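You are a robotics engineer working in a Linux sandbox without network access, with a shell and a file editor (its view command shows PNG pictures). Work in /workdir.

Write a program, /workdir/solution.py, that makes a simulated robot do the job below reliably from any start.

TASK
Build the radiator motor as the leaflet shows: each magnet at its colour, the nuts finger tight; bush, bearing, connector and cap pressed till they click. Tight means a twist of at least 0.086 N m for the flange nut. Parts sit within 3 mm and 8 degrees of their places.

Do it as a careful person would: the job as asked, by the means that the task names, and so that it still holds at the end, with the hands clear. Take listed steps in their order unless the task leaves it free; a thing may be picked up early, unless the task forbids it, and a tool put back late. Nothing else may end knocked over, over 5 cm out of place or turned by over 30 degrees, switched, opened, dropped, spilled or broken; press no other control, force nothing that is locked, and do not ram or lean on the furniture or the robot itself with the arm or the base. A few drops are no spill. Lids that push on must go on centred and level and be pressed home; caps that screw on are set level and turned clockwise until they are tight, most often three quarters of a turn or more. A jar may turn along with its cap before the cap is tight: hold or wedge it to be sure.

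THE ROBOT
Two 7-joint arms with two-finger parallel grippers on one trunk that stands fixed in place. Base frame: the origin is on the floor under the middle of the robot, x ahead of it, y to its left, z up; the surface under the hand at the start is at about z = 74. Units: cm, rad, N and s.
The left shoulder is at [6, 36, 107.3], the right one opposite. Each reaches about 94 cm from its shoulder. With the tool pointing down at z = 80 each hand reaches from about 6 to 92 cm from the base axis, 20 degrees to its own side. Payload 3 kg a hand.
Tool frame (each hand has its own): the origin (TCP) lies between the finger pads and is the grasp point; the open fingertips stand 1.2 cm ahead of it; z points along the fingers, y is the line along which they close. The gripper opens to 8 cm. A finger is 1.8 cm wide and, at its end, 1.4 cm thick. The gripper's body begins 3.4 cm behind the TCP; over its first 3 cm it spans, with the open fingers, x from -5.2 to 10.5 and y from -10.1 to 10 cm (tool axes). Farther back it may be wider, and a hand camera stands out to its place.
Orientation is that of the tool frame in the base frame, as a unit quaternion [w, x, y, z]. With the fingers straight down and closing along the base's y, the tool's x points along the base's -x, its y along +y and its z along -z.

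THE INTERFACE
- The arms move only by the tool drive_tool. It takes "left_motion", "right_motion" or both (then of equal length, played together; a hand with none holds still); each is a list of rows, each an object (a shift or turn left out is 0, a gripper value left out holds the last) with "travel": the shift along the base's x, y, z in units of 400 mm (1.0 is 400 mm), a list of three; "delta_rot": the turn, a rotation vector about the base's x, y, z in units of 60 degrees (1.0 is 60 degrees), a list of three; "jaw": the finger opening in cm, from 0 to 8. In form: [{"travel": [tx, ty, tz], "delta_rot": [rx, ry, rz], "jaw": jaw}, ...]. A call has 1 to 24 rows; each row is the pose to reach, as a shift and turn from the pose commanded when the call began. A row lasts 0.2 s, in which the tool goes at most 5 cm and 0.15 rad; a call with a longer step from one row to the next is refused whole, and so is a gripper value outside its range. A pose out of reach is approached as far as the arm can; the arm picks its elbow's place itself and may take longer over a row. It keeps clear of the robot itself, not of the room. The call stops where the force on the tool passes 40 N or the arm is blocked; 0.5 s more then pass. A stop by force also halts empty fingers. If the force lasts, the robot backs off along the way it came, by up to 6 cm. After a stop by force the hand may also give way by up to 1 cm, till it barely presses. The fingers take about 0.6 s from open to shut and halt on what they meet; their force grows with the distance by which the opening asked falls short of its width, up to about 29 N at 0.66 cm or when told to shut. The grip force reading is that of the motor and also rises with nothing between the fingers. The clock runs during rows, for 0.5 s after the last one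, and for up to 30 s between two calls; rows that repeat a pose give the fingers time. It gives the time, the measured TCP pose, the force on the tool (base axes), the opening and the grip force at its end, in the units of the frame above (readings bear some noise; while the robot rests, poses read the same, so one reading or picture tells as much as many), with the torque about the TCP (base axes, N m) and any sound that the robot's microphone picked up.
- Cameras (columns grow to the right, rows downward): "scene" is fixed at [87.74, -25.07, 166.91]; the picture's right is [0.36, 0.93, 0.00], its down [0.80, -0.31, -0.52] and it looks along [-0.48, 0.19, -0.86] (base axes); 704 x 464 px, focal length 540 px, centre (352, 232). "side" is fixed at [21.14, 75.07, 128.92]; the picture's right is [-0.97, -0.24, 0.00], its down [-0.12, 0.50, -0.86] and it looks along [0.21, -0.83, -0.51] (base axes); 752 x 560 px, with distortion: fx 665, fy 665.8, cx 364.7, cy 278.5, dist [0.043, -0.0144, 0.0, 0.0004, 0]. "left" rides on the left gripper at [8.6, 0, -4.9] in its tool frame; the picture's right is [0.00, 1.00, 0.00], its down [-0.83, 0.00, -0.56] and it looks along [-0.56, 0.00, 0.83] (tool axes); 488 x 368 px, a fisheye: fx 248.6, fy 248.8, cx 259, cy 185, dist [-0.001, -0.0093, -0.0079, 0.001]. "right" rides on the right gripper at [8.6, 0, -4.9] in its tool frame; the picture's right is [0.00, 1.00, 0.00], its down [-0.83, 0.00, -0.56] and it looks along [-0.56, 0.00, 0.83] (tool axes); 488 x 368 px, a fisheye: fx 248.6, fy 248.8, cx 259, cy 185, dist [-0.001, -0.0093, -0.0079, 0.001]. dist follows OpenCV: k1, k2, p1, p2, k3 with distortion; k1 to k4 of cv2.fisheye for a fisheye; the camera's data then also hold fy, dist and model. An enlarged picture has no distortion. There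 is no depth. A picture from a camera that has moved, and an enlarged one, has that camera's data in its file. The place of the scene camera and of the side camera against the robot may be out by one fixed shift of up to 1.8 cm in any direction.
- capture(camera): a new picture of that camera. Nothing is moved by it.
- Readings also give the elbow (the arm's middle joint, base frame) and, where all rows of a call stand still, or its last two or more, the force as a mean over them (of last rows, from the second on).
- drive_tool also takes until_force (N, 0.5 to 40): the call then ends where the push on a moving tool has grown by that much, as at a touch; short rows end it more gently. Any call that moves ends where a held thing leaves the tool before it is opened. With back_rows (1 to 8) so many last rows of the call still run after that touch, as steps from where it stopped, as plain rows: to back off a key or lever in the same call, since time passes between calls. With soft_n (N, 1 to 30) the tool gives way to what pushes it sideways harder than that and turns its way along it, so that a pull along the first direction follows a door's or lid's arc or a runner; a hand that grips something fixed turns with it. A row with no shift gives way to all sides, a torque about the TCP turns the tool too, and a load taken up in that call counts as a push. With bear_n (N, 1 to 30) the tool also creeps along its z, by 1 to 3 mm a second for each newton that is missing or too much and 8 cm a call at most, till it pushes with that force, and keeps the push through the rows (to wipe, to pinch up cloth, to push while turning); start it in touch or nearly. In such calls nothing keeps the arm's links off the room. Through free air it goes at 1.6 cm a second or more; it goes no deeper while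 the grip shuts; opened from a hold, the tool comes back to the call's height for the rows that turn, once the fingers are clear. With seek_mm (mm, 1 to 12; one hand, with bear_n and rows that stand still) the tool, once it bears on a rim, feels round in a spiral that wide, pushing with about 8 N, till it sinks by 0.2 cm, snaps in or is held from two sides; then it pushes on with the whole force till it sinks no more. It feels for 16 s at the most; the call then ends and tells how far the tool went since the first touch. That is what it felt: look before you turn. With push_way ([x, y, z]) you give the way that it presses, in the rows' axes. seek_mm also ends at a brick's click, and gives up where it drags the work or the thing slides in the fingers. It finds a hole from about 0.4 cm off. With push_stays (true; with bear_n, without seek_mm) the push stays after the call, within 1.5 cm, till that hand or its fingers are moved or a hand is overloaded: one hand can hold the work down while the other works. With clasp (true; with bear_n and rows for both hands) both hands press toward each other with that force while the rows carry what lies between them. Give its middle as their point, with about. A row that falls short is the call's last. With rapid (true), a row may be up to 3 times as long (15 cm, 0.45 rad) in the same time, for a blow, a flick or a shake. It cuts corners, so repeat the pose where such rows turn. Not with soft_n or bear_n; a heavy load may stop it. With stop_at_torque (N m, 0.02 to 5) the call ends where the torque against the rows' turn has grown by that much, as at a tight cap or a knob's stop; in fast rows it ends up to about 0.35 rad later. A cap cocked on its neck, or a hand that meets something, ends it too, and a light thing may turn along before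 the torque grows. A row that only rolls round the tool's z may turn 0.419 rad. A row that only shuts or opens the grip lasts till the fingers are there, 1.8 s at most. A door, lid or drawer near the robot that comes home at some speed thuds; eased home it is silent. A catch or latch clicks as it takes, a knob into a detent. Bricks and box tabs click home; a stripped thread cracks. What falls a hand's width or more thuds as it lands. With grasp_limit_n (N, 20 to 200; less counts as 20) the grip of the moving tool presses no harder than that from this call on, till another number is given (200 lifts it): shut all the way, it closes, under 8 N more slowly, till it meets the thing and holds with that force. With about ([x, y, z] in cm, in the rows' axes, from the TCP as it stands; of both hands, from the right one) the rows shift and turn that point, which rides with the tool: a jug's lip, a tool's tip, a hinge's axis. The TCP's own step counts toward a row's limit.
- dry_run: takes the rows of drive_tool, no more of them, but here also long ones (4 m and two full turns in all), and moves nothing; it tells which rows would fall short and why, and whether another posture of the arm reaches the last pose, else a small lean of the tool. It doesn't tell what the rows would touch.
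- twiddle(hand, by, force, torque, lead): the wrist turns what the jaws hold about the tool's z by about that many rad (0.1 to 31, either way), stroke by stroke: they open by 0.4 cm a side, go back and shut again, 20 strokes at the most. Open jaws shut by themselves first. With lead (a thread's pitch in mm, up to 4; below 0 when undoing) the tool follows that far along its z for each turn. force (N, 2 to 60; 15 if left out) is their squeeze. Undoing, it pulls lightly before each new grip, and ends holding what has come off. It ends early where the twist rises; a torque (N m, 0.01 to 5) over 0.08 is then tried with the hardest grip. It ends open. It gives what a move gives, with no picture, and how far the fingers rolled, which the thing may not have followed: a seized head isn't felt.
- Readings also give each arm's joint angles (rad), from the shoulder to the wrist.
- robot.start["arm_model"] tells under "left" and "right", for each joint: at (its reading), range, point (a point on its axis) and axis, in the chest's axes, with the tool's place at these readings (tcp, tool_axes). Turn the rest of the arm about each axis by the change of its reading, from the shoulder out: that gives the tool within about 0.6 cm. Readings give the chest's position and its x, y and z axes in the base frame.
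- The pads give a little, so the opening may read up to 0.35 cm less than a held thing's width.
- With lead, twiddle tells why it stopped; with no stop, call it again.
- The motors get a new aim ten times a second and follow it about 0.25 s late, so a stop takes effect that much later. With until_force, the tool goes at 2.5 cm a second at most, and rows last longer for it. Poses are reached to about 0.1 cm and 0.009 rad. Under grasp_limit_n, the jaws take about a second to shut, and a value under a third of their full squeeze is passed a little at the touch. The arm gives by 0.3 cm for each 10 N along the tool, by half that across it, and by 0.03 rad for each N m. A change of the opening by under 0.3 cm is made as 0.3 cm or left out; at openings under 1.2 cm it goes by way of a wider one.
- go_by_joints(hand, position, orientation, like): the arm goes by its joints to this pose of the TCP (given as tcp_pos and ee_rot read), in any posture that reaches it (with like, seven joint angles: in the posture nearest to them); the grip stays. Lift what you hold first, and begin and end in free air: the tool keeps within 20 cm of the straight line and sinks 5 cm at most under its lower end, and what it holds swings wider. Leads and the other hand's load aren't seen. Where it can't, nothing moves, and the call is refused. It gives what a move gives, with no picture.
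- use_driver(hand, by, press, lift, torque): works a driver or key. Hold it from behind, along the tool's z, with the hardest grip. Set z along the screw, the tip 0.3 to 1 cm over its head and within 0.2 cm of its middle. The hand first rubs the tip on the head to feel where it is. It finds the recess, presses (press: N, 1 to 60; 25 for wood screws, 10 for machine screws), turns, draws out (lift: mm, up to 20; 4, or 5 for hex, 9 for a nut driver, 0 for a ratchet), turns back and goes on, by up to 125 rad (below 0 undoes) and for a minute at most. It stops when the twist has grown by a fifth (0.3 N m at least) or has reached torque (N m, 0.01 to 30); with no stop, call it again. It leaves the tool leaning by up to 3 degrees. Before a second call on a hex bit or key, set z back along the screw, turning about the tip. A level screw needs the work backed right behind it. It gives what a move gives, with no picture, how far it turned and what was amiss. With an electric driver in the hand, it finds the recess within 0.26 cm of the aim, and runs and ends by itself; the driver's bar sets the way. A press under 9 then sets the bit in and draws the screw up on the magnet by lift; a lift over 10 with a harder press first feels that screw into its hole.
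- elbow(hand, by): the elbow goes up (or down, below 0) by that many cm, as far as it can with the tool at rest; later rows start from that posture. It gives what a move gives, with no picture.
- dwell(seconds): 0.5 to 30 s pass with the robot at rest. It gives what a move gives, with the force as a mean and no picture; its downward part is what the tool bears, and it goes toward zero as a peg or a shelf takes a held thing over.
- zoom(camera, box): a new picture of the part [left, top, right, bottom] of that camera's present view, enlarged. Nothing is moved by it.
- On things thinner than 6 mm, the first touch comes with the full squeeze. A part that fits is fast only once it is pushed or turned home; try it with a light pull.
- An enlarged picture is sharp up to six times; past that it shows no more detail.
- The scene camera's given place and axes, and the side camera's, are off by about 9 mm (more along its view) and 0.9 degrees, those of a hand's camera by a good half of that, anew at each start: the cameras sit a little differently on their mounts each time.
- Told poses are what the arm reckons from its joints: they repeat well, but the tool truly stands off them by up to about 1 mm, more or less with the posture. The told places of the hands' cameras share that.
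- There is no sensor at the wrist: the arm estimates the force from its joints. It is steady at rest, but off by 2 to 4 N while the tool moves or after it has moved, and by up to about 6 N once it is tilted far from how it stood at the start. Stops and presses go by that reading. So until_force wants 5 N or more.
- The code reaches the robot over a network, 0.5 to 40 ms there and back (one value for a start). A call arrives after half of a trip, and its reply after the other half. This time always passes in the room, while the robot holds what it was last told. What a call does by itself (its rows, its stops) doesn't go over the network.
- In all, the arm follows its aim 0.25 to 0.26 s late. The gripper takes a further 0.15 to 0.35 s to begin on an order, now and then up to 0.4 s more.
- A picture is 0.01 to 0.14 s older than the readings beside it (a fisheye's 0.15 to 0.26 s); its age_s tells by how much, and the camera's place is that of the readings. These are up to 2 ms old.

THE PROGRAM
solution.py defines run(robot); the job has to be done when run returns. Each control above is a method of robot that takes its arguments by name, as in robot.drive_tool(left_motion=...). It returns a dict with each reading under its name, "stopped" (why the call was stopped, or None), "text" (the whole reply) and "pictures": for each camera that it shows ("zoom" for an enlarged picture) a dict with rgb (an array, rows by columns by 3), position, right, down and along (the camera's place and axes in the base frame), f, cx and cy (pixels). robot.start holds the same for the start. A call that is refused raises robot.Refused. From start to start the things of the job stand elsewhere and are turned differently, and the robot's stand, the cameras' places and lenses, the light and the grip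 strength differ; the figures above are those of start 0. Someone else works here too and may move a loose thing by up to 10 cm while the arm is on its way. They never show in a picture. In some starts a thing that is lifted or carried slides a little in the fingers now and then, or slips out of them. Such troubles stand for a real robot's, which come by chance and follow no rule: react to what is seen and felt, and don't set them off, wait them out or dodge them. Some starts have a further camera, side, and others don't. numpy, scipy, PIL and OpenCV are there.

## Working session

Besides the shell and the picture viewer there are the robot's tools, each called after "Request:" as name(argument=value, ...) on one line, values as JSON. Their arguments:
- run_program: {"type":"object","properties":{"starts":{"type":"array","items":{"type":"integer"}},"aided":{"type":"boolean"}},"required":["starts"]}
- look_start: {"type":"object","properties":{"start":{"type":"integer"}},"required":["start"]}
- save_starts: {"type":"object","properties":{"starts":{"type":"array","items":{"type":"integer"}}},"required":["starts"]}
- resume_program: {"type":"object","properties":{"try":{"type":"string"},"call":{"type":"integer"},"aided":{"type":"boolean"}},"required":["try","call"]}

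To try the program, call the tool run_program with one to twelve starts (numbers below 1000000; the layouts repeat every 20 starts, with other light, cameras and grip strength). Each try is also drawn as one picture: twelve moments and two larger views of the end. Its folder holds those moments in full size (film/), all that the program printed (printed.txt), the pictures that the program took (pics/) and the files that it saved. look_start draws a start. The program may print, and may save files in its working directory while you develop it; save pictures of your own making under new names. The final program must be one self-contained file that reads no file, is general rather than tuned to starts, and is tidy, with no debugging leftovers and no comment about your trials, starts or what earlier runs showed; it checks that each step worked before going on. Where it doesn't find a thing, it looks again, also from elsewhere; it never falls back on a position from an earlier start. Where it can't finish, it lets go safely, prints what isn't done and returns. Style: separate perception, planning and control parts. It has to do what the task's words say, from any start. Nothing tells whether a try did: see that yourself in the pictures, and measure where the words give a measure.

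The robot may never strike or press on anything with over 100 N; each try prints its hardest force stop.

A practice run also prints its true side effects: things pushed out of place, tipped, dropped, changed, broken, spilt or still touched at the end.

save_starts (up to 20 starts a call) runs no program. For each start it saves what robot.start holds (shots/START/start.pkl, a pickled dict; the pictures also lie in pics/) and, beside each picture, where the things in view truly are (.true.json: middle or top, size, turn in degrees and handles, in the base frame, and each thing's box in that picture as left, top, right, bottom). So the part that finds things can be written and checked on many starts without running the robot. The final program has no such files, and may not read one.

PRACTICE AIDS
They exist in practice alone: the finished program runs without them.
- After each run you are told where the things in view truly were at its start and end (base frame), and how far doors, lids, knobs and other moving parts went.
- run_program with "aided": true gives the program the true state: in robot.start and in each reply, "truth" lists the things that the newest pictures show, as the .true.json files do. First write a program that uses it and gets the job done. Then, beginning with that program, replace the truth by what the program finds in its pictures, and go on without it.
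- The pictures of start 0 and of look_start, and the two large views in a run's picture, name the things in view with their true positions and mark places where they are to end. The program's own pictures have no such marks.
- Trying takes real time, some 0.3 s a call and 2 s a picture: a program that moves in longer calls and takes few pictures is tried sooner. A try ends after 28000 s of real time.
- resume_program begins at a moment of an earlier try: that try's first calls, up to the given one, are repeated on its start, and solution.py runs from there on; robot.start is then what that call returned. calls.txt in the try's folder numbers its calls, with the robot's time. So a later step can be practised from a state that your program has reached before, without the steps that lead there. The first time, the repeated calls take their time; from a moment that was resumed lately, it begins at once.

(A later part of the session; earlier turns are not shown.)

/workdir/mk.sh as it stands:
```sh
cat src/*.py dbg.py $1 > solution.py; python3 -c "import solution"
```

View /workdir/pics/v.png

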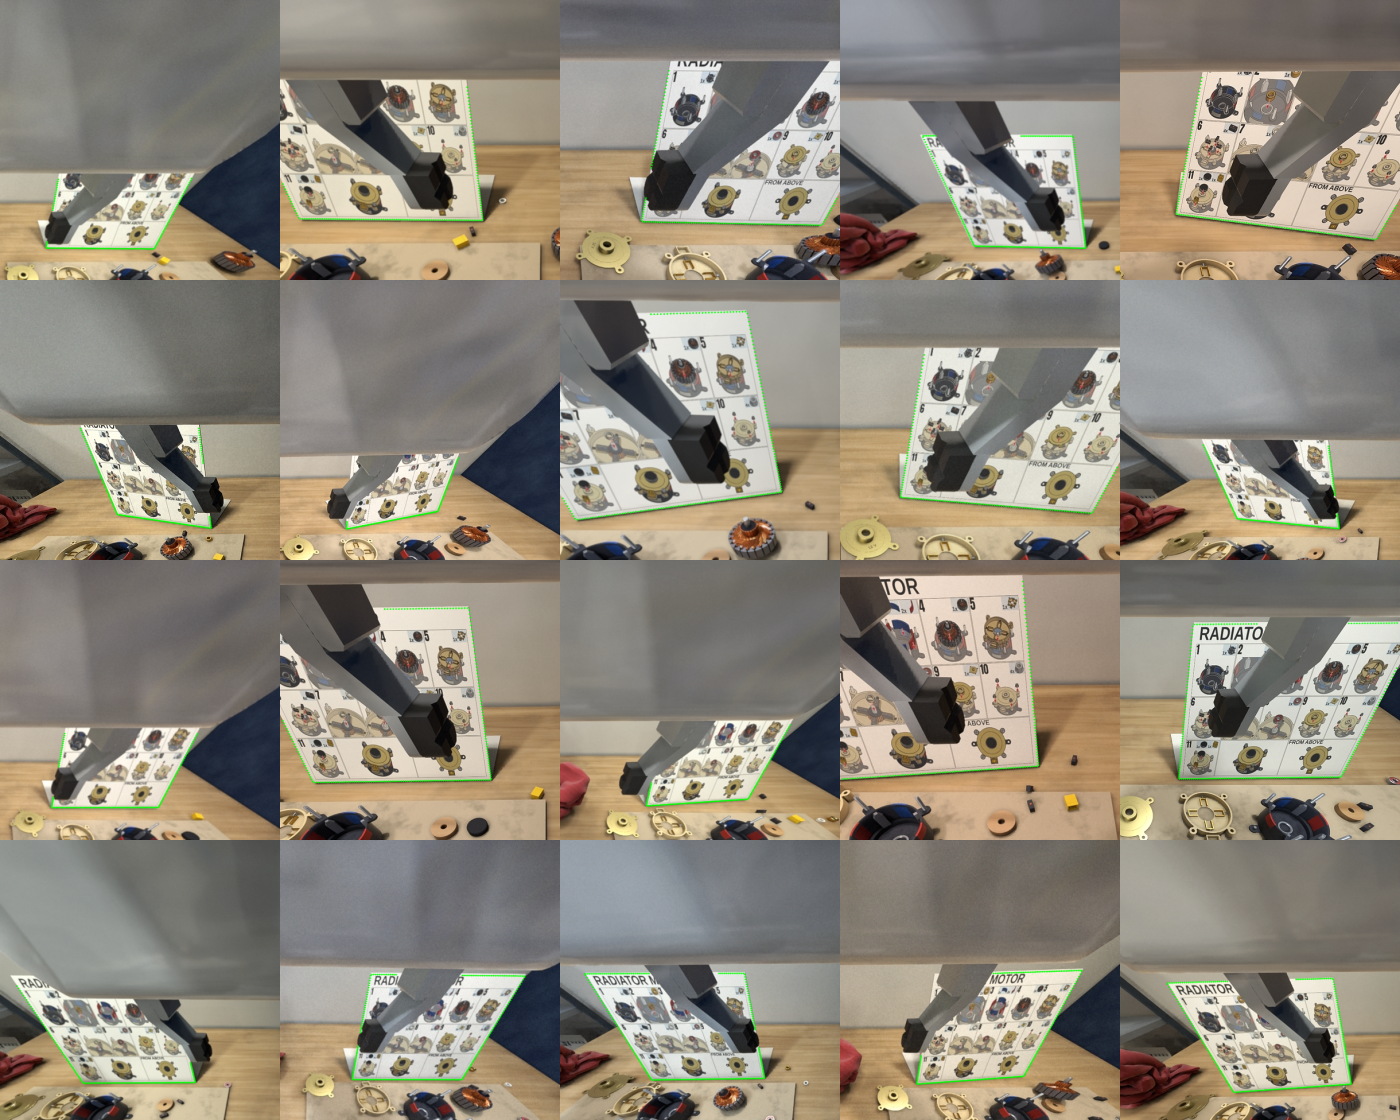

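```bash
cd /workdir && export OMP_NUM_THREADS=1 && for r in runs/0[12]*_start{9,29,49,109,129}; do [ -f $r/notes.txt ] && { echo $r; grep -E "\] bench|spacer" $r/notes.txt | cut -c1-170 | head -8; grep -A1 "top spacer" $r/notes.txt | grep -E "stand|shove"; }; done; cat t30.py
```

```text
runs/023_start109
[37 v9] bench [52.16 -2.04 75.03  0.    0.    0.14] [71.65 -3.29 74.58  0.    0.   -0.78] [ 0.07 -0.03  0.13] [1.5707963267948966, 4.71238898038469]
[56 v23] found connector [ 63.6 -21.3  75.7] t94 0.75; brush [ 67.9 -22.6  74.7] t0 0.81; spacer [ 78.8 -28.1  74.4] t0 0.58;
[529 v116] found spacer [ 78.9 -28.1  74.4] t0 0.67;
[529 v116] top spacer [ 78.86 -28.06  74.13   0.     0.    -0.01] 0
[536 v117] two spacer [ 78.86 -28.05  74.15   0.     0.    -0.15] [-0.01  0.01  0.02  0.    0.   -0.15] 0.67
[551 v119] found spacer [ 56.2 -28.1  75.3] t0 0.69;
[551 v119] top spacer [ 56.19 -28.13  75.03   0.     0.    -0.  ] 0
[555 v120] two spacer [ 56.21 -28.13  75.04   0.     0.    -0.06] [ 0.02 -0.    0.01  0.    0.   -0.06] 0.69
[531 v116] stand up 1.7 [ 89.99 -28.     0.  ] [ 56.25 -27.97  76.77] [ 60. -24.   0.]
# random placements round the mat's edges and near the robot: can the planner get each part to a seat?
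exec(open('t12.py').read().split('for s in map(int')[0])
def note(*a): pass
seed=int(sys.argv[1]); N=int(sys.argv[2]); only=sys.argv[3:] 
start=pickle.load(open('shots/10/start.pkl','rb'))
benches={}
for s in (20,22,23,28):
    V,H=loadc(s); benches[s]=(H,find_leaflet([V[0],V[5]],H).pose)
def settle(name,R,xy,b):
    sh=SHAPES[name.split()[-1]]; T=pose((*xy,0),R); P=apply(T,sh.points); d=b.mat_depth(P)
    if d.max()>-0.05 and b.mat_depth(apply(T,sh.middle))<0.3: return None
    return Thing(name,shifted(T,(b.level(apply(T,sh.middle))-P[:,2].min())*Z)).righted()
for n in range(seed,seed+N):
    if only and only[0].isdigit() and str(n) not in only: continue
    rng=np.random.default_rng(n); H,LF=benches[rng.choice(list(benches))]; b=Bench(H,LF)
    steps=leaflet_steps(QUARTERS[1::2]); k=rng.choice([0,1,1,3,4,5,5,5,6,7,8,9,9,9,10,11,11]); name,seats=steps[k]
    if only and not only[0].isdigit() and name.split()[-1] not in only: continue
    for nm,ss in steps[:k]: b.built+=[Thing(nm,s) for s in ss]
    kind=name.split()[-1]; sh=SHAPES[kind]; rests=RESTS[kind]
    while True:
        R=turn(rng.uniform(0,7)*Z)@rests[0 if rng.random()<0.5 or kind=='armature' else rng.integers(len(rests))][0]
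        side=1 if kind in('magnet','plate','shield') else -1
        xy=apply(H,(rng.uniform(-22,-15) if rng.random()<.6 else rng.uniform(-22,24),side*rng.uniform(-8,46),0))[:2]
        t=settle(name,R,xy,b)
        if t is None or b.local(apply(t.pose,sh.points))[:,0].min()<TABLE_FRONT: continue
        if Space(b.fixtures(),1).gap(sh,t.pose,2.5)>=2.5 and not (b.local(t.middle)[0]>12 and abs(b.local(t.middle)[1])<23): break
    b.loose=[t]; first=t
    crew=Crew.__new__(Crew); crew.arms=[FakeArm('left'),FakeArm('right')]; crew.bench=crew.busy=None
    for a in crew.arms: crew.park(a)
    crew.bench=b; scout=Scout(crew); hd=Handler(crew,scout); B=Builder.__new__(Builder); B.crew=crew
    scout.inspect=lambda arm,thing,yaw: (scout.go_over(arm,thing.middle,20,yaw,thing),thing)[1]
    scout.confirm=lambda arm,thing: True
    log=[]; t0=time.time()
    try:
        for k in range(8):
            arm,t=hd.single_out(b.loose,seats)
            arm,g,sd=hd.plan(arm,t,seats)
            if g is None:
                arm.creep=lambda shift,*a,arm=arm: (arm.move(shifted(arm.tool,shift)),True)[1]; arm.force=0
                hd.shove(arm,t); log.append('shove'); continue
            hd.approach(arm,t,g); arm.move(t.pose@g.tool); arm.opening=g.width
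            hold=Hold(arm,t,g); b.loose.remove(t)
            if sd is None: break
            crew.travel(arm,trip_down(sd,1.5,t,hold.inside)); arm.move(sd); hd.placed.append(sd); log.append('move' if g.opened<max(g.width+.9,1.5) else 'wide')
            T=hold.pose; axis=np.abs(T[2,:3]).argmax(); R=turn_between(T[:3,axis]*np.sign(T[2,axis]),Z)@T[:3,:3]
            b.loose.append(Thing(name,pose(vec(*T[:2,3],H[2,3]+depth_below(R,t.shape.points)),R)).righted()); arm.move(arm.tool@pose(-3.5*Z))
        else: raise Trouble('endless')
        seat,i,_t=B.choose_seat(hold,seats); crew.travel(hold.arm,_t); res='ok'
    except Trouble as e:
        res=f'TROUBLE {e}'
        if only and only[0].isdigit(): import traceback; traceback.print_exc(); print([(a.angles,show(a.tool)) for a in crew.arms])
    print(n,name,first.middle.round(1),'tilt',round(first.tilt/DEG),'depth',round(float(b.mat_depth(first.middle)),1),log,res,round(time.time()-t0),flush=True)
```

```bash
cd /workdir && export OMP_NUM_THREADS=1 && sed -i -E 's/(find_leaflet\([^=]*,H\))\.pose/\1/g' t12.py t30.py t3.py && grep -n "find_leaflet" t12.py t30.py t3.py | cut -c1-160; python3 - <<'P'
import cv2,glob,numpy as np
ims=[]
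for r in sorted(glob.glob('runs/02[4-7]_*')):
    fs=sorted(glob.glob(r+'/film/*'))
    a,b=[cv2.resize(cv2.imread(f,0),(350,232),interpolation=cv2.INTER_AREA) for f in (fs[0],fs[-1])]
    c=np.dstack([b,b,a]).copy(); cv2.putText(c,r[-3:],(3,14),0,0.5,(0,255,255),1); ims.append(c)
cv2.imwrite('pics/v.png',np.vstack([np.hstack(ims[i:i+4]) for i in range(0,24,4)]))
P
```

```text
t12.py:19:    V,H=loadc(s); b=Bench(H,find_leaflet([V[0],V[5]],H))
t30.py:8:    V,H=loadc(s); benches[s]=(H,find_leaflet([V[0],V[5]],H))
t3.py:4:    V,H=loadc(s); b=Bench(H,find_leaflet([V[0],V[5]],H))
```

View /workdir/pics/v.png

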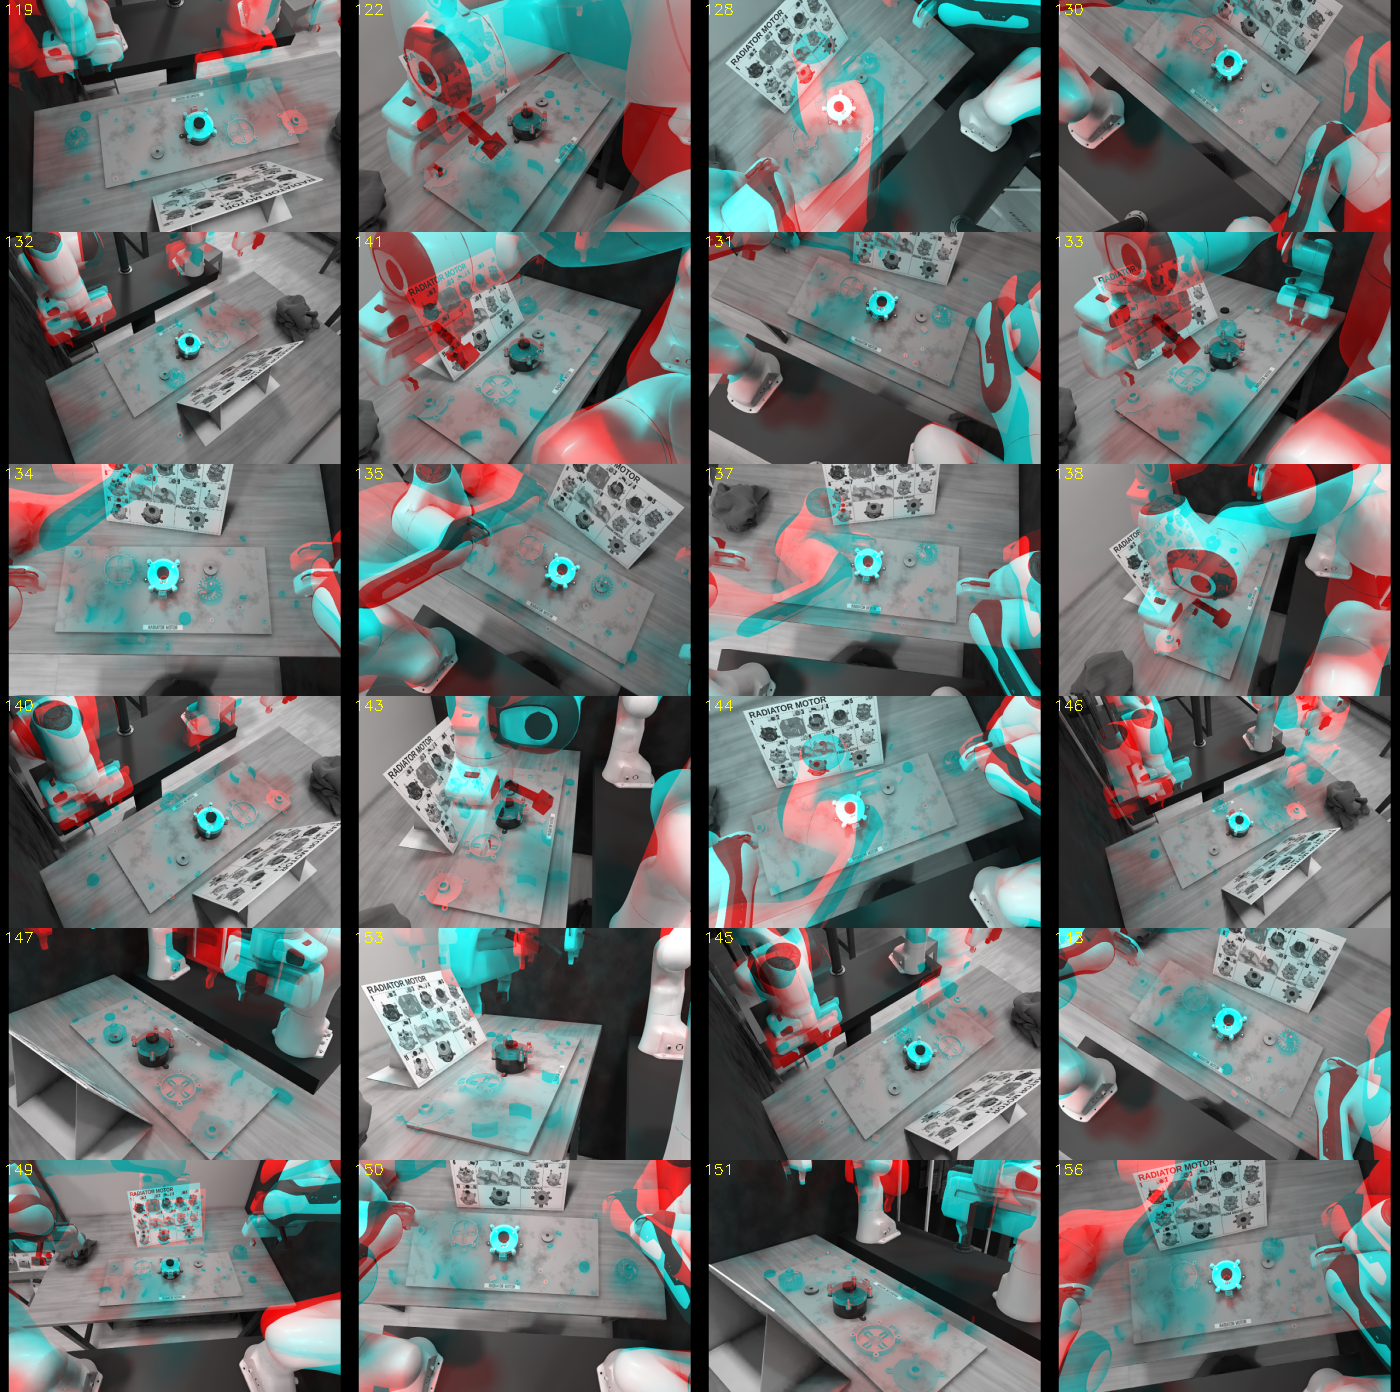

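```bash
cd /workdir && for r in runs/027_*; do echo == $r; grep -v "no way" $r/notes.txt | grep -E "not sit|No click|could not|CHECK2|retrace|shoved|leap|blocked|searching|down [1-9]|TRACE|pushed" | cut -c1-160; done; sh final.sh; sh mk.sh; cp -r src src_029
```

```text
== runs/027_start145
[328 v82] down 1 [ 0.03 -0.03  0.03] [-2.2 -2.3  5.1] 0.81
[522 v120] down 1 [0.03 0.06 0.81] [-0.7 -0.8  1.7] 2.47
[528 v120] down 2 [0.05 0.07 0.09] [-1.6  0.4  4.4] 2.47
== runs/027_start148
[124 v45] pushed [0.04 0.07 0.05] [-7.4 -9.4 28.6] 1
[895 v184] down 1 [-0.01  0.04  0.56] [ 0.1 -1.3  0.8] 1.92
== runs/027_start149
[474 v116] blocked [-0.04 -0.08 -0.62] [-1.6  1.6 -0.3]
== runs/027_start150
== runs/027_start151
[471 v104] down 1 [ 0.04 -0.06  0.56] [-0.3  2.3 -0.3] 0.81
[476 v104] down 2 [-0.01  0.03  0.08] [-3.   1.3  2.7] 0.81
== runs/027_start156
[902 v177] searching nut 3
2658 lines; longest 120
unused ['_', 'run']
undefined set()
```

Request:
run_program(starts=[169,152,154,155,157,159])

```text
start 169: the program ran to its end; ended at 1860 s after 850 calls; force stops 0; side effects: none; picture: runs/029_start169/film.png
truly, at the start (base frame, cm): red field magnet middle [43.3, 31.5, 76.3], turned 9.0 degrees; blue field magnet middle [40.6, 22.5, 76.3], turned -90.0 degrees; red field magnet middle [35.9, 2.7, 76.3], turned -68.0 degrees; blue field magnet middle [40.2, 11.6, 76.3], turned -111.0 degrees; rewound armature middle [62.7, -43.7, 77.5], turned -105.0 degrees; brush plate middle [54.5, 13.5, 75.7], turned -90.0 degrees; carbon brush middle [51.5, -28.4, 75.4], turned 32.0 degrees; carbon brush middle [67.9, -22.5, 74.5], turned 22.0 degrees; carbon brush middle [49.1, -42.6, 74.5], turned -105.0 degrees; carbon brush middle [51.6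, -20.2, 75.4], turned -111.0 degrees; nylon spacer middle [78.8, -28.0, 74.3], turned -118.0 degrees; motor end shield middle [57.1, 29.0, 75.7], turned -179.0 degrees; bronze bush middle [32.8, -27.9, 74.5], turned -16.0 degrees; shaft bearing middle [31.0, -16.9, 74.4], turned -159.0 degrees; flange nut middle [39.1, -18.0, 75.3], turned -90.0 degrees; flange nut middle [40.9, -24.5, 75.3], turned 107.0 degrees
truly, at the end (base frame, cm): red field magnet middle [52.2, 2.1, 77.5], turned 90.0 degrees; blue field magnet middle [48.1, -2.0, 77.5], turned 180.0 degrees; red field magnet middle [52.1, -6.0, 77.5], turned -90.0 degrees; blue field magnet middle [56.2, -2.0, 77.5], turned 0.0 degrees; rewound armature middle [52.1, -2.0, 78.8], turned -60.0 degrees; brush plate middle [51.1, -2.0, 80.1], turned -90.0 degrees; carbon brush middle [54.7, -1.9, 80.1], turned 0.0 degrees; carbon brush middle [52.2, -4.5, 80.1], turned 90.0 degrees; carbon brush middle [49.6, -2.0, 80.1], turned -179.0 degrees; carbon brush middle [52.2, 0.6, 80.1], turned -89.0 degrees; motor end shield middle [51.9, -2.0, 81.7], turned -90.0 degrees; bronze bush middle [52.1, -2.0, 75.8], turned 149.0 degrees; shaft bearing middle [52.1, -2.0, 81.8], turned -177.0 degrees; flange nut middle [56.0, -6.6, 81.6], turned -92.0 degrees; flange nut middle [47.5, 1.9, 81.6], turned 118.0 degrees; flange nut middle [47.5, -5.8, 81.6], turned -150.0 degrees
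The blue magnet did not go in: the left arm was stopped: stopped in row 5 (left hand): the held thing left the tool; the commanded pose is now the measured one.
The plate did not go in: the left arm was stopped: stopped in row 5 (left hand): the held thing left the tool; the commanded pose is now the measured one.

start 152: the program ran to its end; ended at 1890 s after 899 calls; force stops 0; side effects: none; picture: runs/029_start152/film.png
truly, at the start (base frame, cm): red field magnet middle [32.7, 30.4, 75.4], turned 47.0 degrees; blue field magnet middle [40.6, 22.5, 76.3], turned -90.0 degrees; red field magnet middle [37.0, 2.7, 76.3], turned -84.0 degrees; blue field magnet middle [37.1, 16.1, 76.3], turned 93.0 degrees; rewound armature middle [60.8, -15.5, 78.4], turned 94.0 degrees; brush plate middle [54.5, 13.5, 75.7], turned -90.0 degrees; carbon brush middle [48.2, -43.5, 74.5], turned -75.0 degrees; carbon brush middle [32.2, -39.4, 74.5], turned -94.0 degrees; carbon brush middle [36.8, -24.2, 75.4], turned -108.0 degrees; carbon brush middle [54.6, -30.2, 75.4], turned 154.0 degrees; nylon spacer middle [62.2, -24.3, 75.2], turned 92.0 degrees; motor end shield middle [54.3, 31.0, 75.7], turned -54.0 degrees; bronze bush middle [79.2, -26.3, 74.5], turned -118.0 degrees; shaft bearing middle [58.0, -43.1, 74.4], turned -147.0 degrees; flange nut middle [39.1, -18.0, 75.3], turned -90.0 degrees; flange nut middle [30.4, -22.8, 74.4], turned -156.0 degrees
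truly, at the end (base frame, cm): red field magnet middle [52.1, 2.0, 77.5], turned 90.0 degrees; blue field magnet middle [48.1, -2.0, 77.5], turned 180.0 degrees; red field magnet middle [52.1, -6.1, 77.5], turned -90.0 degrees; blue field magnet middle [56.1, -2.0, 77.5], turned 0.0 degrees; rewound armature middle [52.1, -2.0, 78.8], turned 109.0 degrees; brush plate middle [51.0, -2.0, 80.1], turned -90.0 degrees; carbon brush middle [54.6, -2.0, 80.1], turned 180.0 degrees; carbon brush middle [49.6, -2.0, 80.1], turned 0.0 degrees; carbon brush middle [52.1, 0.6, 80.1], turned -90.0 degrees; carbon brush middle [52.1, -4.5, 80.1], turned -90.0 degrees; nylon spacer middle [52.1, -2.0, 81.0], turned 107.0 degrees; motor end shield middle [51.9, -2.0, 81.7], turned -90.0 degrees; shaft bearing middle [52.1, -2.0, 81.8], turned -101.0 degrees; flange nut middle [56.0, -6.6, 81.6], turned -83.0 degrees; flange nut middle [47.5, -5.9, 81.6], turned -154.0 degrees; flange nut middle [47.5, 1.9, 81.6], turned 180.0 degrees

start 154: the program ran to its end; ended at 424 s after 307 calls; force stops 0; side effects: fm magnet3 broken; picture: runs/029_start154/film.png
truly, at the start (base frame, cm): red field magnet middle [47.0, 34.6, 76.3], turned -96.0 degrees; blue field magnet middle [40.6, 27.5, 76.3], turned -90.0 degrees; red field magnet middle [40.0, 17.4, 76.3], turned -116.0 degrees; blue field magnet middle [31.7, 15.8, 75.4], turned 157.0 degrees; rewound armature middle [48.9, -12.4, 78.4], turned 68.0 degrees; brush plate middle [54.5, 18.5, 75.7], turned -90.0 degrees; carbon brush middle [31.0, 1.4, 74.5], turned -178.0 degrees; carbon brush middle [44.8, -41.6, 74.5], turned -7.0 degrees; carbon brush middle [67.5, -25.0, 74.5], turned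 -137.0 degrees; carbon brush middle [46.6, -23.7, 75.4], turned -86.0 degrees; nylon spacer middle [43.3, -22.6, 75.2], turned -110.0 degrees; motor end shield middle [60.9, 33.5, 75.7], turned -63.0 degrees; bronze bush middle [48.2, -37.1, 74.5], turned 63.0 degrees; shaft bearing middle [62.4, -19.9, 75.3], turned 173.0 degrees; flange nut middle [39.1, -13.0, 75.3], turned -90.0 degrees; flange nut middle [41.5, -18.8, 75.3], turned 100.0 degrees
truly, at the end (base frame, cm): red field magnet middle [52.1, 7.1, 77.5], turned 90.0 degrees; blue field magnet middle [48.0, 3.0, 77.5], turned -180.0 degrees; red field magnet middle [52.1, -1.0, 77.5], turned -90.0 degrees; blue field magnet middle [-821.4, 555.5, -5999.6], turned -146.0 degrees; rewound armature middle [48.9, -12.4, 78.4], turned 68.0 degrees; brush plate middle [54.5, 18.5, 75.7], turned -90.0 degrees; carbon brush middle [31.0, 1.4, 74.5], turned -178.0 degrees; carbon brush middle [44.8, -41.6, 74.5], turned -7.0 degrees; carbon brush middle [67.5, -25.0, 74.5], turned -137.0 degrees; carbon brush middle [46.6, -23.7, 75.4], turned -86.0 degrees; nylon spacer middle [43.3, -22.6, 75.2], turned -110.0 degrees; motor end shield middle [60.9, 33.6, 75.7], turned -63.0 degrees; bronze bush middle [52.1, 3.0, 75.8], turned 108.0 degrees; shaft bearing middle [62.4, -19.9, 75.3], turned 173.0 degrees; flange nut middle [39.1, -13.0, 75.3], turned -90.0 degrees; flange nut middle [41.5, -18.8, 75.3], turned 100.0 degrees
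The blue magnet did not go in: the left arm was stopped: stopped in row 6 (left hand): the held thing left the tool; the commanded pose is now the measured one.
Stopped: no blue magnet was found. Not fitted: 1 x blue magnet, 1 x armature, 1 x plate, 4 x brush, 1 x spacer, 1 x bearing, 1 x shield, 4 x nut, 1 x cap, 1 x connector.

start 155: the program ran to its end; ended at 1814 s after 846 calls; force stops 0; side effects: none; picture: runs/029_start155/film.png
truly, at the start (base frame, cm): red field magnet middle [41.0, 42.4, 76.3], turned 76.0 degrees; blue field magnet middle [40.6, 32.5, 76.3], turned -90.0 degrees; red field magnet middle [33.5, 17.6, 75.0], turned 18.0 degrees; blue field magnet middle [31.9, 27.1, 75.4], turned 9.0 degrees; rewound armature middle [56.1, -8.0, 78.4], turned -90.0 degrees; brush plate middle [54.5, 23.5, 75.7], turned -90.0 degrees; carbon brush middle [31.9, -7.6, 74.5], turned -133.0 degrees; carbon brush middle [42.3, -17.6, 75.4], turned 75.0 degrees; carbon brush middle [64.0, -6.3, 75.4], turned 10.0 degrees; carbon brush middle [34.4, -26.7, 75.1], turned -1.0 degrees; nylon spacer middle [32.3, 2.8, 74.3], turned 89.0 degrees; motor end shield middle [52.4, 41.3, 75.7], turned -58.0 degrees; bronze bush middle [61.4, -15.7, 75.4], turned 75.0 degrees; shaft bearing middle [46.6, -6.1, 75.3], turned -98.0 degrees; flange nut middle [39.1, -8.0, 75.3], turned -90.0 degrees; flange nut middle [42.9, -12.6, 75.3], turned -62.0 degrees
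truly, at the end (base frame, cm): red field magnet middle [52.1, 12.1, 77.5], turned 89.0 degrees; blue field magnet middle [48.1, 8.0, 77.5], turned -180.0 degrees; red field magnet middle [52.1, 4.0, 77.5], turned -90.0 degrees; blue field magnet middle [56.1, 8.0, 77.5], turned 0.0 degrees; rewound armature middle [52.1, 8.0, 78.8], turned -74.0 degrees; brush plate middle [51.0, 8.0, 80.1], turned -90.0 degrees; carbon brush middle [52.1, 5.5, 80.1], turned -91.0 degrees; carbon brush middle [54.6, 8.0, 80.1], turned 0.0 degrees; carbon brush middle [52.1, 10.5, 80.1], turned 90.0 degrees; carbon brush middle [49.6, 8.0, 80.1], turned 179.0 degrees; nylon spacer middle [52.1, 8.0, 81.0], turned 89.0 degrees; motor end shield middle [52.0, 8.0, 81.7], turned -90.0 degrees; bronze bush middle [52.1, 8.0, 75.8], turned 165.0 degrees; shaft bearing middle [52.1, 8.0, 81.8], turned -81.0 degrees; flange nut middle [56.0, 12.6, 81.6], turned -70.0 degrees; flange nut middle [47.5, 4.1, 81.6], turned -65.0 degrees

start 157: the program ran to its end; ended at 1929 s after 915 calls; force stops 0; side effects: none; picture: runs/029_start157/film.png
truly, at the start (base frame, cm): red field magnet middle [40.8, 32.3, 75.6], turned 108.0 degrees; blue field magnet middle [40.6, 22.5, 76.3], turned -90.0 degrees; red field magnet middle [40.6, 10.5, 76.3], turned -90.0 degrees; blue field magnet middle [37.2, 15.8, 76.3], turned 46.0 degrees; rewound armature middle [60.0, -24.2, 78.4], turned 27.0 degrees; brush plate middle [54.5, 13.5, 75.7], turned -90.0 degrees; carbon brush middle [72.1, -33.5, 74.5], turned 52.0 degrees; carbon brush middle [32.7, -14.0, 74.5], turned -133.0 degrees; carbon brush middle [46.0, -26.7, 75.4], turned -103.0 degrees; carbon brush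 middle [42.2, -23.4, 75.4], turned 54.0 degrees; nylon spacer middle [38.6, -45.1, 74.3], turned 145.0 degrees; motor end shield middle [57.2, 33.3, 75.7], turned -143.0 degrees; bronze bush middle [44.8, -43.5, 74.5], turned -107.0 degrees; shaft bearing middle [39.9, -29.4, 75.3], turned 52.0 degrees; flange nut middle [39.1, -18.0, 75.3], turned -90.0 degrees; flange nut middle [32.2, -17.8, 74.4], turned 124.0 degrees
truly, at the end (base frame, cm): red field magnet middle [52.2, 2.1, 77.5], turned 90.0 degrees; blue field magnet middle [48.1, -2.0, 77.5], turned 179.0 degrees; red field magnet middle [52.1, -6.0, 77.5], turned -90.0 degrees; blue field magnet middle [56.2, -2.0, 77.5], turned 0.0 degrees; rewound armature middle [52.1, -2.0, 78.8], turned 41.0 degrees; brush plate middle [51.1, -2.0, 80.1], turned -90.0 degrees; carbon brush middle [49.7, -2.0, 80.1], turned 1.0 degrees; carbon brush middle [52.2, 0.5, 80.1], turned -90.0 degrees; carbon brush middle [54.7, -2.0, 80.1], turned 180.0 degrees; carbon brush middle [52.2, -4.6, 80.1], turned 90.0 degrees; nylon spacer middle [52.1, -2.0, 81.0], turned -170.0 degrees; motor end shield middle [52.0, -2.0, 81.7], turned -90.0 degrees; bronze bush middle [52.1, -2.0, 75.8], turned -46.0 degrees; shaft bearing middle [52.1, -2.0, 81.8], turned 66.0 degrees; flange nut middle [56.0, -6.6, 81.6], turned -86.0 degrees; flange nut middle [47.5, 1.9, 81.6], turned 101.0 degrees
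The nut has to be taken again: the fingers did not close on it as planned.

start 159: the program ran to its end; ended at 2004 s after 949 calls; force stops 0; side effects: none; picture: runs/029_start159/film.png
truly, at the start (base frame, cm): red field magnet middle [38.9, 31.0, 74.6], turned -24.0 degrees; blue field magnet middle [40.6, 17.5, 76.3], turned -90.0 degrees; red field magnet middle [40.6, 5.5, 76.3], turned -90.0 degrees; blue field magnet middle [37.2, 13.9, 76.3], turned 91.0 degrees; rewound armature middle [44.7, -50.6, 77.5], turned 174.0 degrees; brush plate middle [54.5, 8.5, 75.7], turned -90.0 degrees; carbon brush middle [64.6, -33.4, 75.2], turned -37.0 degrees; carbon brush middle [66.5, -49.3, 74.5], turned -130.0 degrees; carbon brush middle [62.1, -29.1, 75.4], turned -104.0 degrees; carbon brush middle [32.1, -19.4, 74.5], turned -30.0 degrees; nylon spacer middle [61.9, -38.8, 75.2], turned -109.0 degrees; motor end shield middle [56.0, 30.0, 75.5], turned 7.0 degrees; bronze bush middle [58.8, -48.5, 74.5], turned 152.0 degrees; shaft bearing middle [44.8, -31.0, 75.3], turned -62.0 degrees; flange nut middle [39.1, -23.0, 75.3], turned -90.0 degrees; flange nut middle [31.8, -31.0, 74.4], turned 171.0 degrees
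truly, at the end (base frame, cm): red field magnet middle [52.1, -3.0, 77.5], turned 89.0 degrees; blue field magnet middle [48.1, -7.0, 77.5], turned -180.0 degrees; red field magnet middle [52.1, -11.0, 77.5], turned -91.0 degrees; blue field magnet middle [56.1, -7.0, 77.5], turned 0.0 degrees; rewound armature middle [52.1, -7.0, 78.8], turned -141.0 degrees; brush plate middle [51.0, -7.0, 80.1], turned -90.0 degrees; carbon brush middle [49.6, -7.0, 80.1], turned -180.0 degrees; carbon brush middle [54.6, -6.9, 80.1], turned -180.0 degrees; carbon brush middle [52.1, -9.5, 80.1], turned -90.0 degrees; carbon brush middle [52.1, -4.4, 80.1], turned -89.0 degrees; nylon spacer middle [52.1, -7.0, 81.0], turned -79.0 degrees; motor end shield middle [51.9, -7.0, 81.7], turned -90.0 degrees; bronze bush middle [52.1, -7.0, 75.8], turned -146.0 degrees; shaft bearing middle [52.1, -7.0, 81.8], turned -31.0 degrees; flange nut middle [47.5, -10.9, 81.6], turned -93.0 degrees; flange nut middle [47.5, -3.2, 81.6], turned -70.0 degrees
A nut could not be felt to go tight.
The nut does not sit right yet.
```

```bash
cd /workdir; for s in 169 152 154 155 157 159; do echo "== $s: $(grep -c Fitted runs/029_start$s/notes.txt)"; done; echo; grep -v "no way" runs/029_start154/notes.txt | tail -40; cat runs/029_start154/printed.txt | tail -20
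```

```text
== 169: 20
== 152: 20
== 154: 4
== 155: 20
== 157: 20
== 159: 20

[252 v75] found
[255 v76] found
[258 v77] found
[262 v79] puzzle [ 84.13 -19.34  74.93] 1.2
[262 v79] found
[265 v80] found
[268 v81] found
[271 v82] found
[274 v83] found
[277 v84] found
[281 v85] found
[284 v86] found
[287 v87] found
[290 v88] found
[294 v90] puzzle [65.09 35.76 74.93] 3.5
[295 v91] puzzle [64.9  27.22 74.93] 3.4
[296 v92] puzzle [70.89 45.83 74.93] 1.2
[296 v92] found
[299 v93] found
[302 v94] found
[306 v96] puzzle [69.9  42.94 74.93] 7.7
[306 v96] found
[306 v96] TRACE Traceback (most recent call last):
  File "solution.py", line 2738, in _build2
    try: _build(self)
         ~~~~~~^^^^^^
  File "solution.py", line 2526, in build
    self.add(name, seats)
    ~~~~~~~~^^^^^^^^^^^^^
  File "solution.py", line 2544, in add
    hold = self.handler.fetch(name, seats)
  File "solution.py", line 2324, in fetch
    candidates, tool = [thing] if thing else self.scout.find(name), None
                                             ~~~~~~~~~~~~~~~^^^^^^
  File "solution.py", line 2202, in find
    raise Trouble(f"no {name} was found")
<run_path>.Trouble: no blue magnet was found

[306 v96] >> Stopped: no blue magnet was found. Not fitted: 1 x blue magnet, 1 x armature, 1 x plate, 4 x brush, 1 x spacer, 1 x bearing, 1 x shield, 4 x nut, 1 x cap, 1 x connector.
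[307 v96] cpu 74 t 423.6 MB 402
The blue magnet did not go in: the left arm was stopped: stopped in row 6 (left hand): the held thing left the tool; the commanded pose is now the measured one.
Stopped: no blue magnet was found. Not fitted: 1 x blue magnet, 1 x armature, 1 x plate, 4 x brush, 1 x spacer, 1 x bearing, 1 x shield, 4 x nut, 1 x cap, 1 x connector.
```

```bash
cd /workdir; grep -v "no way" runs/029_start159/notes.txt | tail -70; cat runs/029_start159/printed.txt | tail; ls runs/029_start159 runs/029_start154
```

```text
[760 v159] top nut [ 62.25 -11.85  75.78  72.84 -76.29 -67.23] 97
[762 v159] stand up 1.56 [-2.29  8.   -0.  ] [ 46.39 -20.62  76.69] [60. 16.  0.]
[765 v160] two nut [ 62.29 -11.83  75.8   76.76 -81.   -64.75] [-0.01  0.01 -0.04  5.78 -0.73 -0.17] 0.65
[770 v160] at grasp [-0.06 -0.07 -0.05] [ 0.  -1.3 -0.5] [-2.94  2.22  0.28]
[772 v160] shut 1.4 38.6 [ 0.3 -1.5 -0.6]
[776 v160] put down [0.01 0.02 0.01] [ 0.9 -0.9  0.5]
[783 v162] found nut [ 46.  -21.4  75.7] t103 0.67;
[783 v162] top nut [ 46.21 -21.02  75.83  99.81 -29.33 -23.6 ] 103
[785 v162] stand up 1.56 [ 57.07 -28.     0.  ] [ 45.21 -21.1   76.66] [180.  40.   0.]
[788 v163] two nut [ 46.23 -21.03  75.72  99.93 -29.24 -23.37] [ 0.03 -0.11  0.03  0.1   0.21  0.04] 0.68
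[794 v163] at grasp [0.   0.06 0.05] [-0.6 -2.5  1.7] [ 57.31 -28.1   -0.1 ]
[796 v163] shut 1.36 39.2 [-2.2 -0.8  1.4]
[800 v163] put down [ 0.02 -0.03  0.07] [-2.  -2.6  2.7]
[807 v165] found nut [ 45.7 -21.2  75.5] t0 0.66;
[807 v165] top nut [ 45.69 -21.19  75.01   0.     0.    38.87] 0
[811 v166] two nut [ 45.69 -21.18  75.01   0.     0.    38.69] [ 0.01  0.01  0.    0.    0.   -0.18] 0.76
[813 v166] at grasp [0.04 0.   0.03] [ 0.  -1.8 -0.6] [38.69 -0.    0.  ]
[815 v166] shut 1.08 39.6 [ 0.3 -1.8 -1.2]
[820 v167] held [ 0.   -0.01  0.03] [ 0.33  0.34 -0.46] 0.88
[821 v168] motor [-0.01 -0.04  0.02 -0.35 -0.07  0.21] 0.57
[826 v168] down 0 [0.04 0.01 0.71] [-1.9 -1.2  1.4] 1.12
[832 v168] twiddle 0.13 0.4 [0.02 0.07 2.07] ['fingers rolled: 19.024', 'strokes: 7']
[837 v168] twiddle 0.13 0.15 [ 0.01 -0.    1.78] ['fingers rolled: 15.708', 'strokes: 6']
[842 v168] twiddle 0.13 0.11 [-0.04  0.05  1.62] ['fingers rolled: 2.339', 'strokes: 3', 'stopped: the twist at the wrist rose to the torque asked for']
[847 v168] twiddle 0.15 0.08 [0.02 0.04 1.65] ['fingers rolled: 2.007', 'strokes: 2']
[850 v169] motor [ 0.04  0.01  0.04 -0.15  0.06  0.81] 0.52
[850 v169] CHECK nut [-0.01  0.05  0.1   0.08 -1.72 50.19] 0.58
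[850 v169] >> Fitted: nut.
[852 v169] swung right [18.82, -25.9, 135.6] [ 0.66  0.27  0.01  2.29 -0.01  0.58 -0.07] [-0.01  0.    0.01 -0.   -0.01 -0.    0.01] [0.07 0.  ]
[855 v170] found cap [ 35.6 -47.4  74.6] t0 0.58;
[856 v171] top cap [ 35.67 -47.44  74.06   0.     0.     0.11] 0
[860 v172] two cap [ 35.69 -47.43  74.01   0.     0.     0.21] [ 0.02  0.01 -0.05  0.    0.    0.1 ] 0.62
[862 v172] at grasp [ 0.02 -0.03 -0.01] [-1.8 -1.5  0.2] [30.21 -0.    0.  ]
[864 v172] shut 3.01 15.7 [-1.7 -1.4  0.2]
[869 v173] held [-0.14 -0.04 -0.09] [ 0.05 -0.37  0.  ] 0.58
[870 v174] motor [ 0.02 -0.01  0.03 -0.19 -0.06  0.03] 0.48
[872 v174] down 0 [0.02 0.06 0.14] [-0.7  0.6  2.6] 3.88
[873 v174] press 12 [0.07 0.09 0.12] [-2.2 -3.1 11.3] 0
[874 v174] press 21 [0.04 0.1  0.02] [-6.2 -4.5 21. ] 1
[879 v175] motor [ 0.   -0.04  0.02 -0.27  0.03  0.06] 0.53
[879 v175] CHECK cap [ 0.04  0.04  0.07 -0.49  0.94 -0.  ] 0.63
[879 v175] >> Fitted: cap.
[883 v176] found connector [34.1  7.  75.6] t120 0.71;
[884 v177] top connector [  35.3     7.03   75.89 -152.48   -0.51   95.36] 116
[886 v177] stand up 1.97 [-179.9    16.     -0.32] [40.12  6.64 76.43] [-90.  -4.   0.]
[889 v178] two connector [ 35.29   7.05  75.95 153.85   0.12 -93.28] [-0.06 -0.02 -0.02 -0.08  1.58  0.34] 0.76
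[891 v178] at grasp [ 0.01  0.01 -0.03] [1.8 2.7 1.2] [-179.88   17.58    0.03]
[893 v178] shut 1.95 39.1 [1.9 2.7 1.2]
[897 v178] put down [0.03 0.04 0.02] [2.5 1.7 3.6]
[903 v179] found connector [40.1  7.  75.7] t90 0.80;
[904 v180] top connector [ 40.11   8.28  75.74  69.61  70.42 -68.51] 91
[906 v180] stand up 1.97 [-89.61  40.    -0.2 ] [40.12  7.68 77.2 ] [-90. -32.   0.]
[909 v181] two connector [ 40.1    8.29  75.75  69.74  70.52 -68.45] [-0.   -0.01 -0.01  0.02  0.16  0.01] 0.88
[911 v181] at grasp [ 0.01  0.03 -0.01] [2.3 0.8 1.3] [-89.63  40.16  -0.19]
[913 v181] shut 1.92 38.8 [2.3 0.7 1.2]
[917 v181] put down [-0.01 -0.02  0.05] [2.7 1.4 1.4]
[923 v182] found connector [40.1  7.2 76.3] t0 0.77;
[924 v183] top connector [40.12  7.29 75.01  0.    0.   89.71] 0
[928 v184] two connector [40.11  7.27 75.01  0.    0.   89.8 ] [-0.03  0.01  0.    0.    0.    0.1 ] 0.76
[930 v184] at grasp [ 0.03  0.   -0.01] [0.4 1.3 1.7] [-90.2  -0.    0. ]
[932 v184] shut 1.92 39.0 [0.4 0.6 1.1]
[937 v185] held [-0.12 -0.04  0.03] [-0.07 -0.38 -0.44] 0.77
[938 v186] motor [-0.08 -0.    0.09 -0.01 -0.27 -0.04] 0.47
[940 v186] down 0 [-0.03 -0.02  0.53] [ 2.  -0.3  1.4] 1.92
[941 v186] press 12 [-0.05 -0.01  0.45] [-0.9  3.  11.9] 0
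[942 v186] press 21 [-0.04 -0.02 -0.06] [-2.6  6.6 19.9] 1
[947 v187] motor [-0.07 -0.    0.18 -0.04 -0.4  -0.05] 0.5
[947 v187] CHECK connector [ 0.11  0.09 -0.03  2.35 -1.34  0.68] 0.67
[947 v187] >> Fitted: connector.
[949 v187] cpu 225 t 2004.1 MB 378
A nut could not be felt to go tight.
The nut does not sit right yet.
runs/029_start154:
calls.txt
film
film.png
notes.txt
pics
printed.txt
replies.txt
solution.py
views.pks

runs/029_start159:
calls.txt
film
film.png
notes.txt
pics
printed.txt
replies.txt
solution.py
views.pks
```

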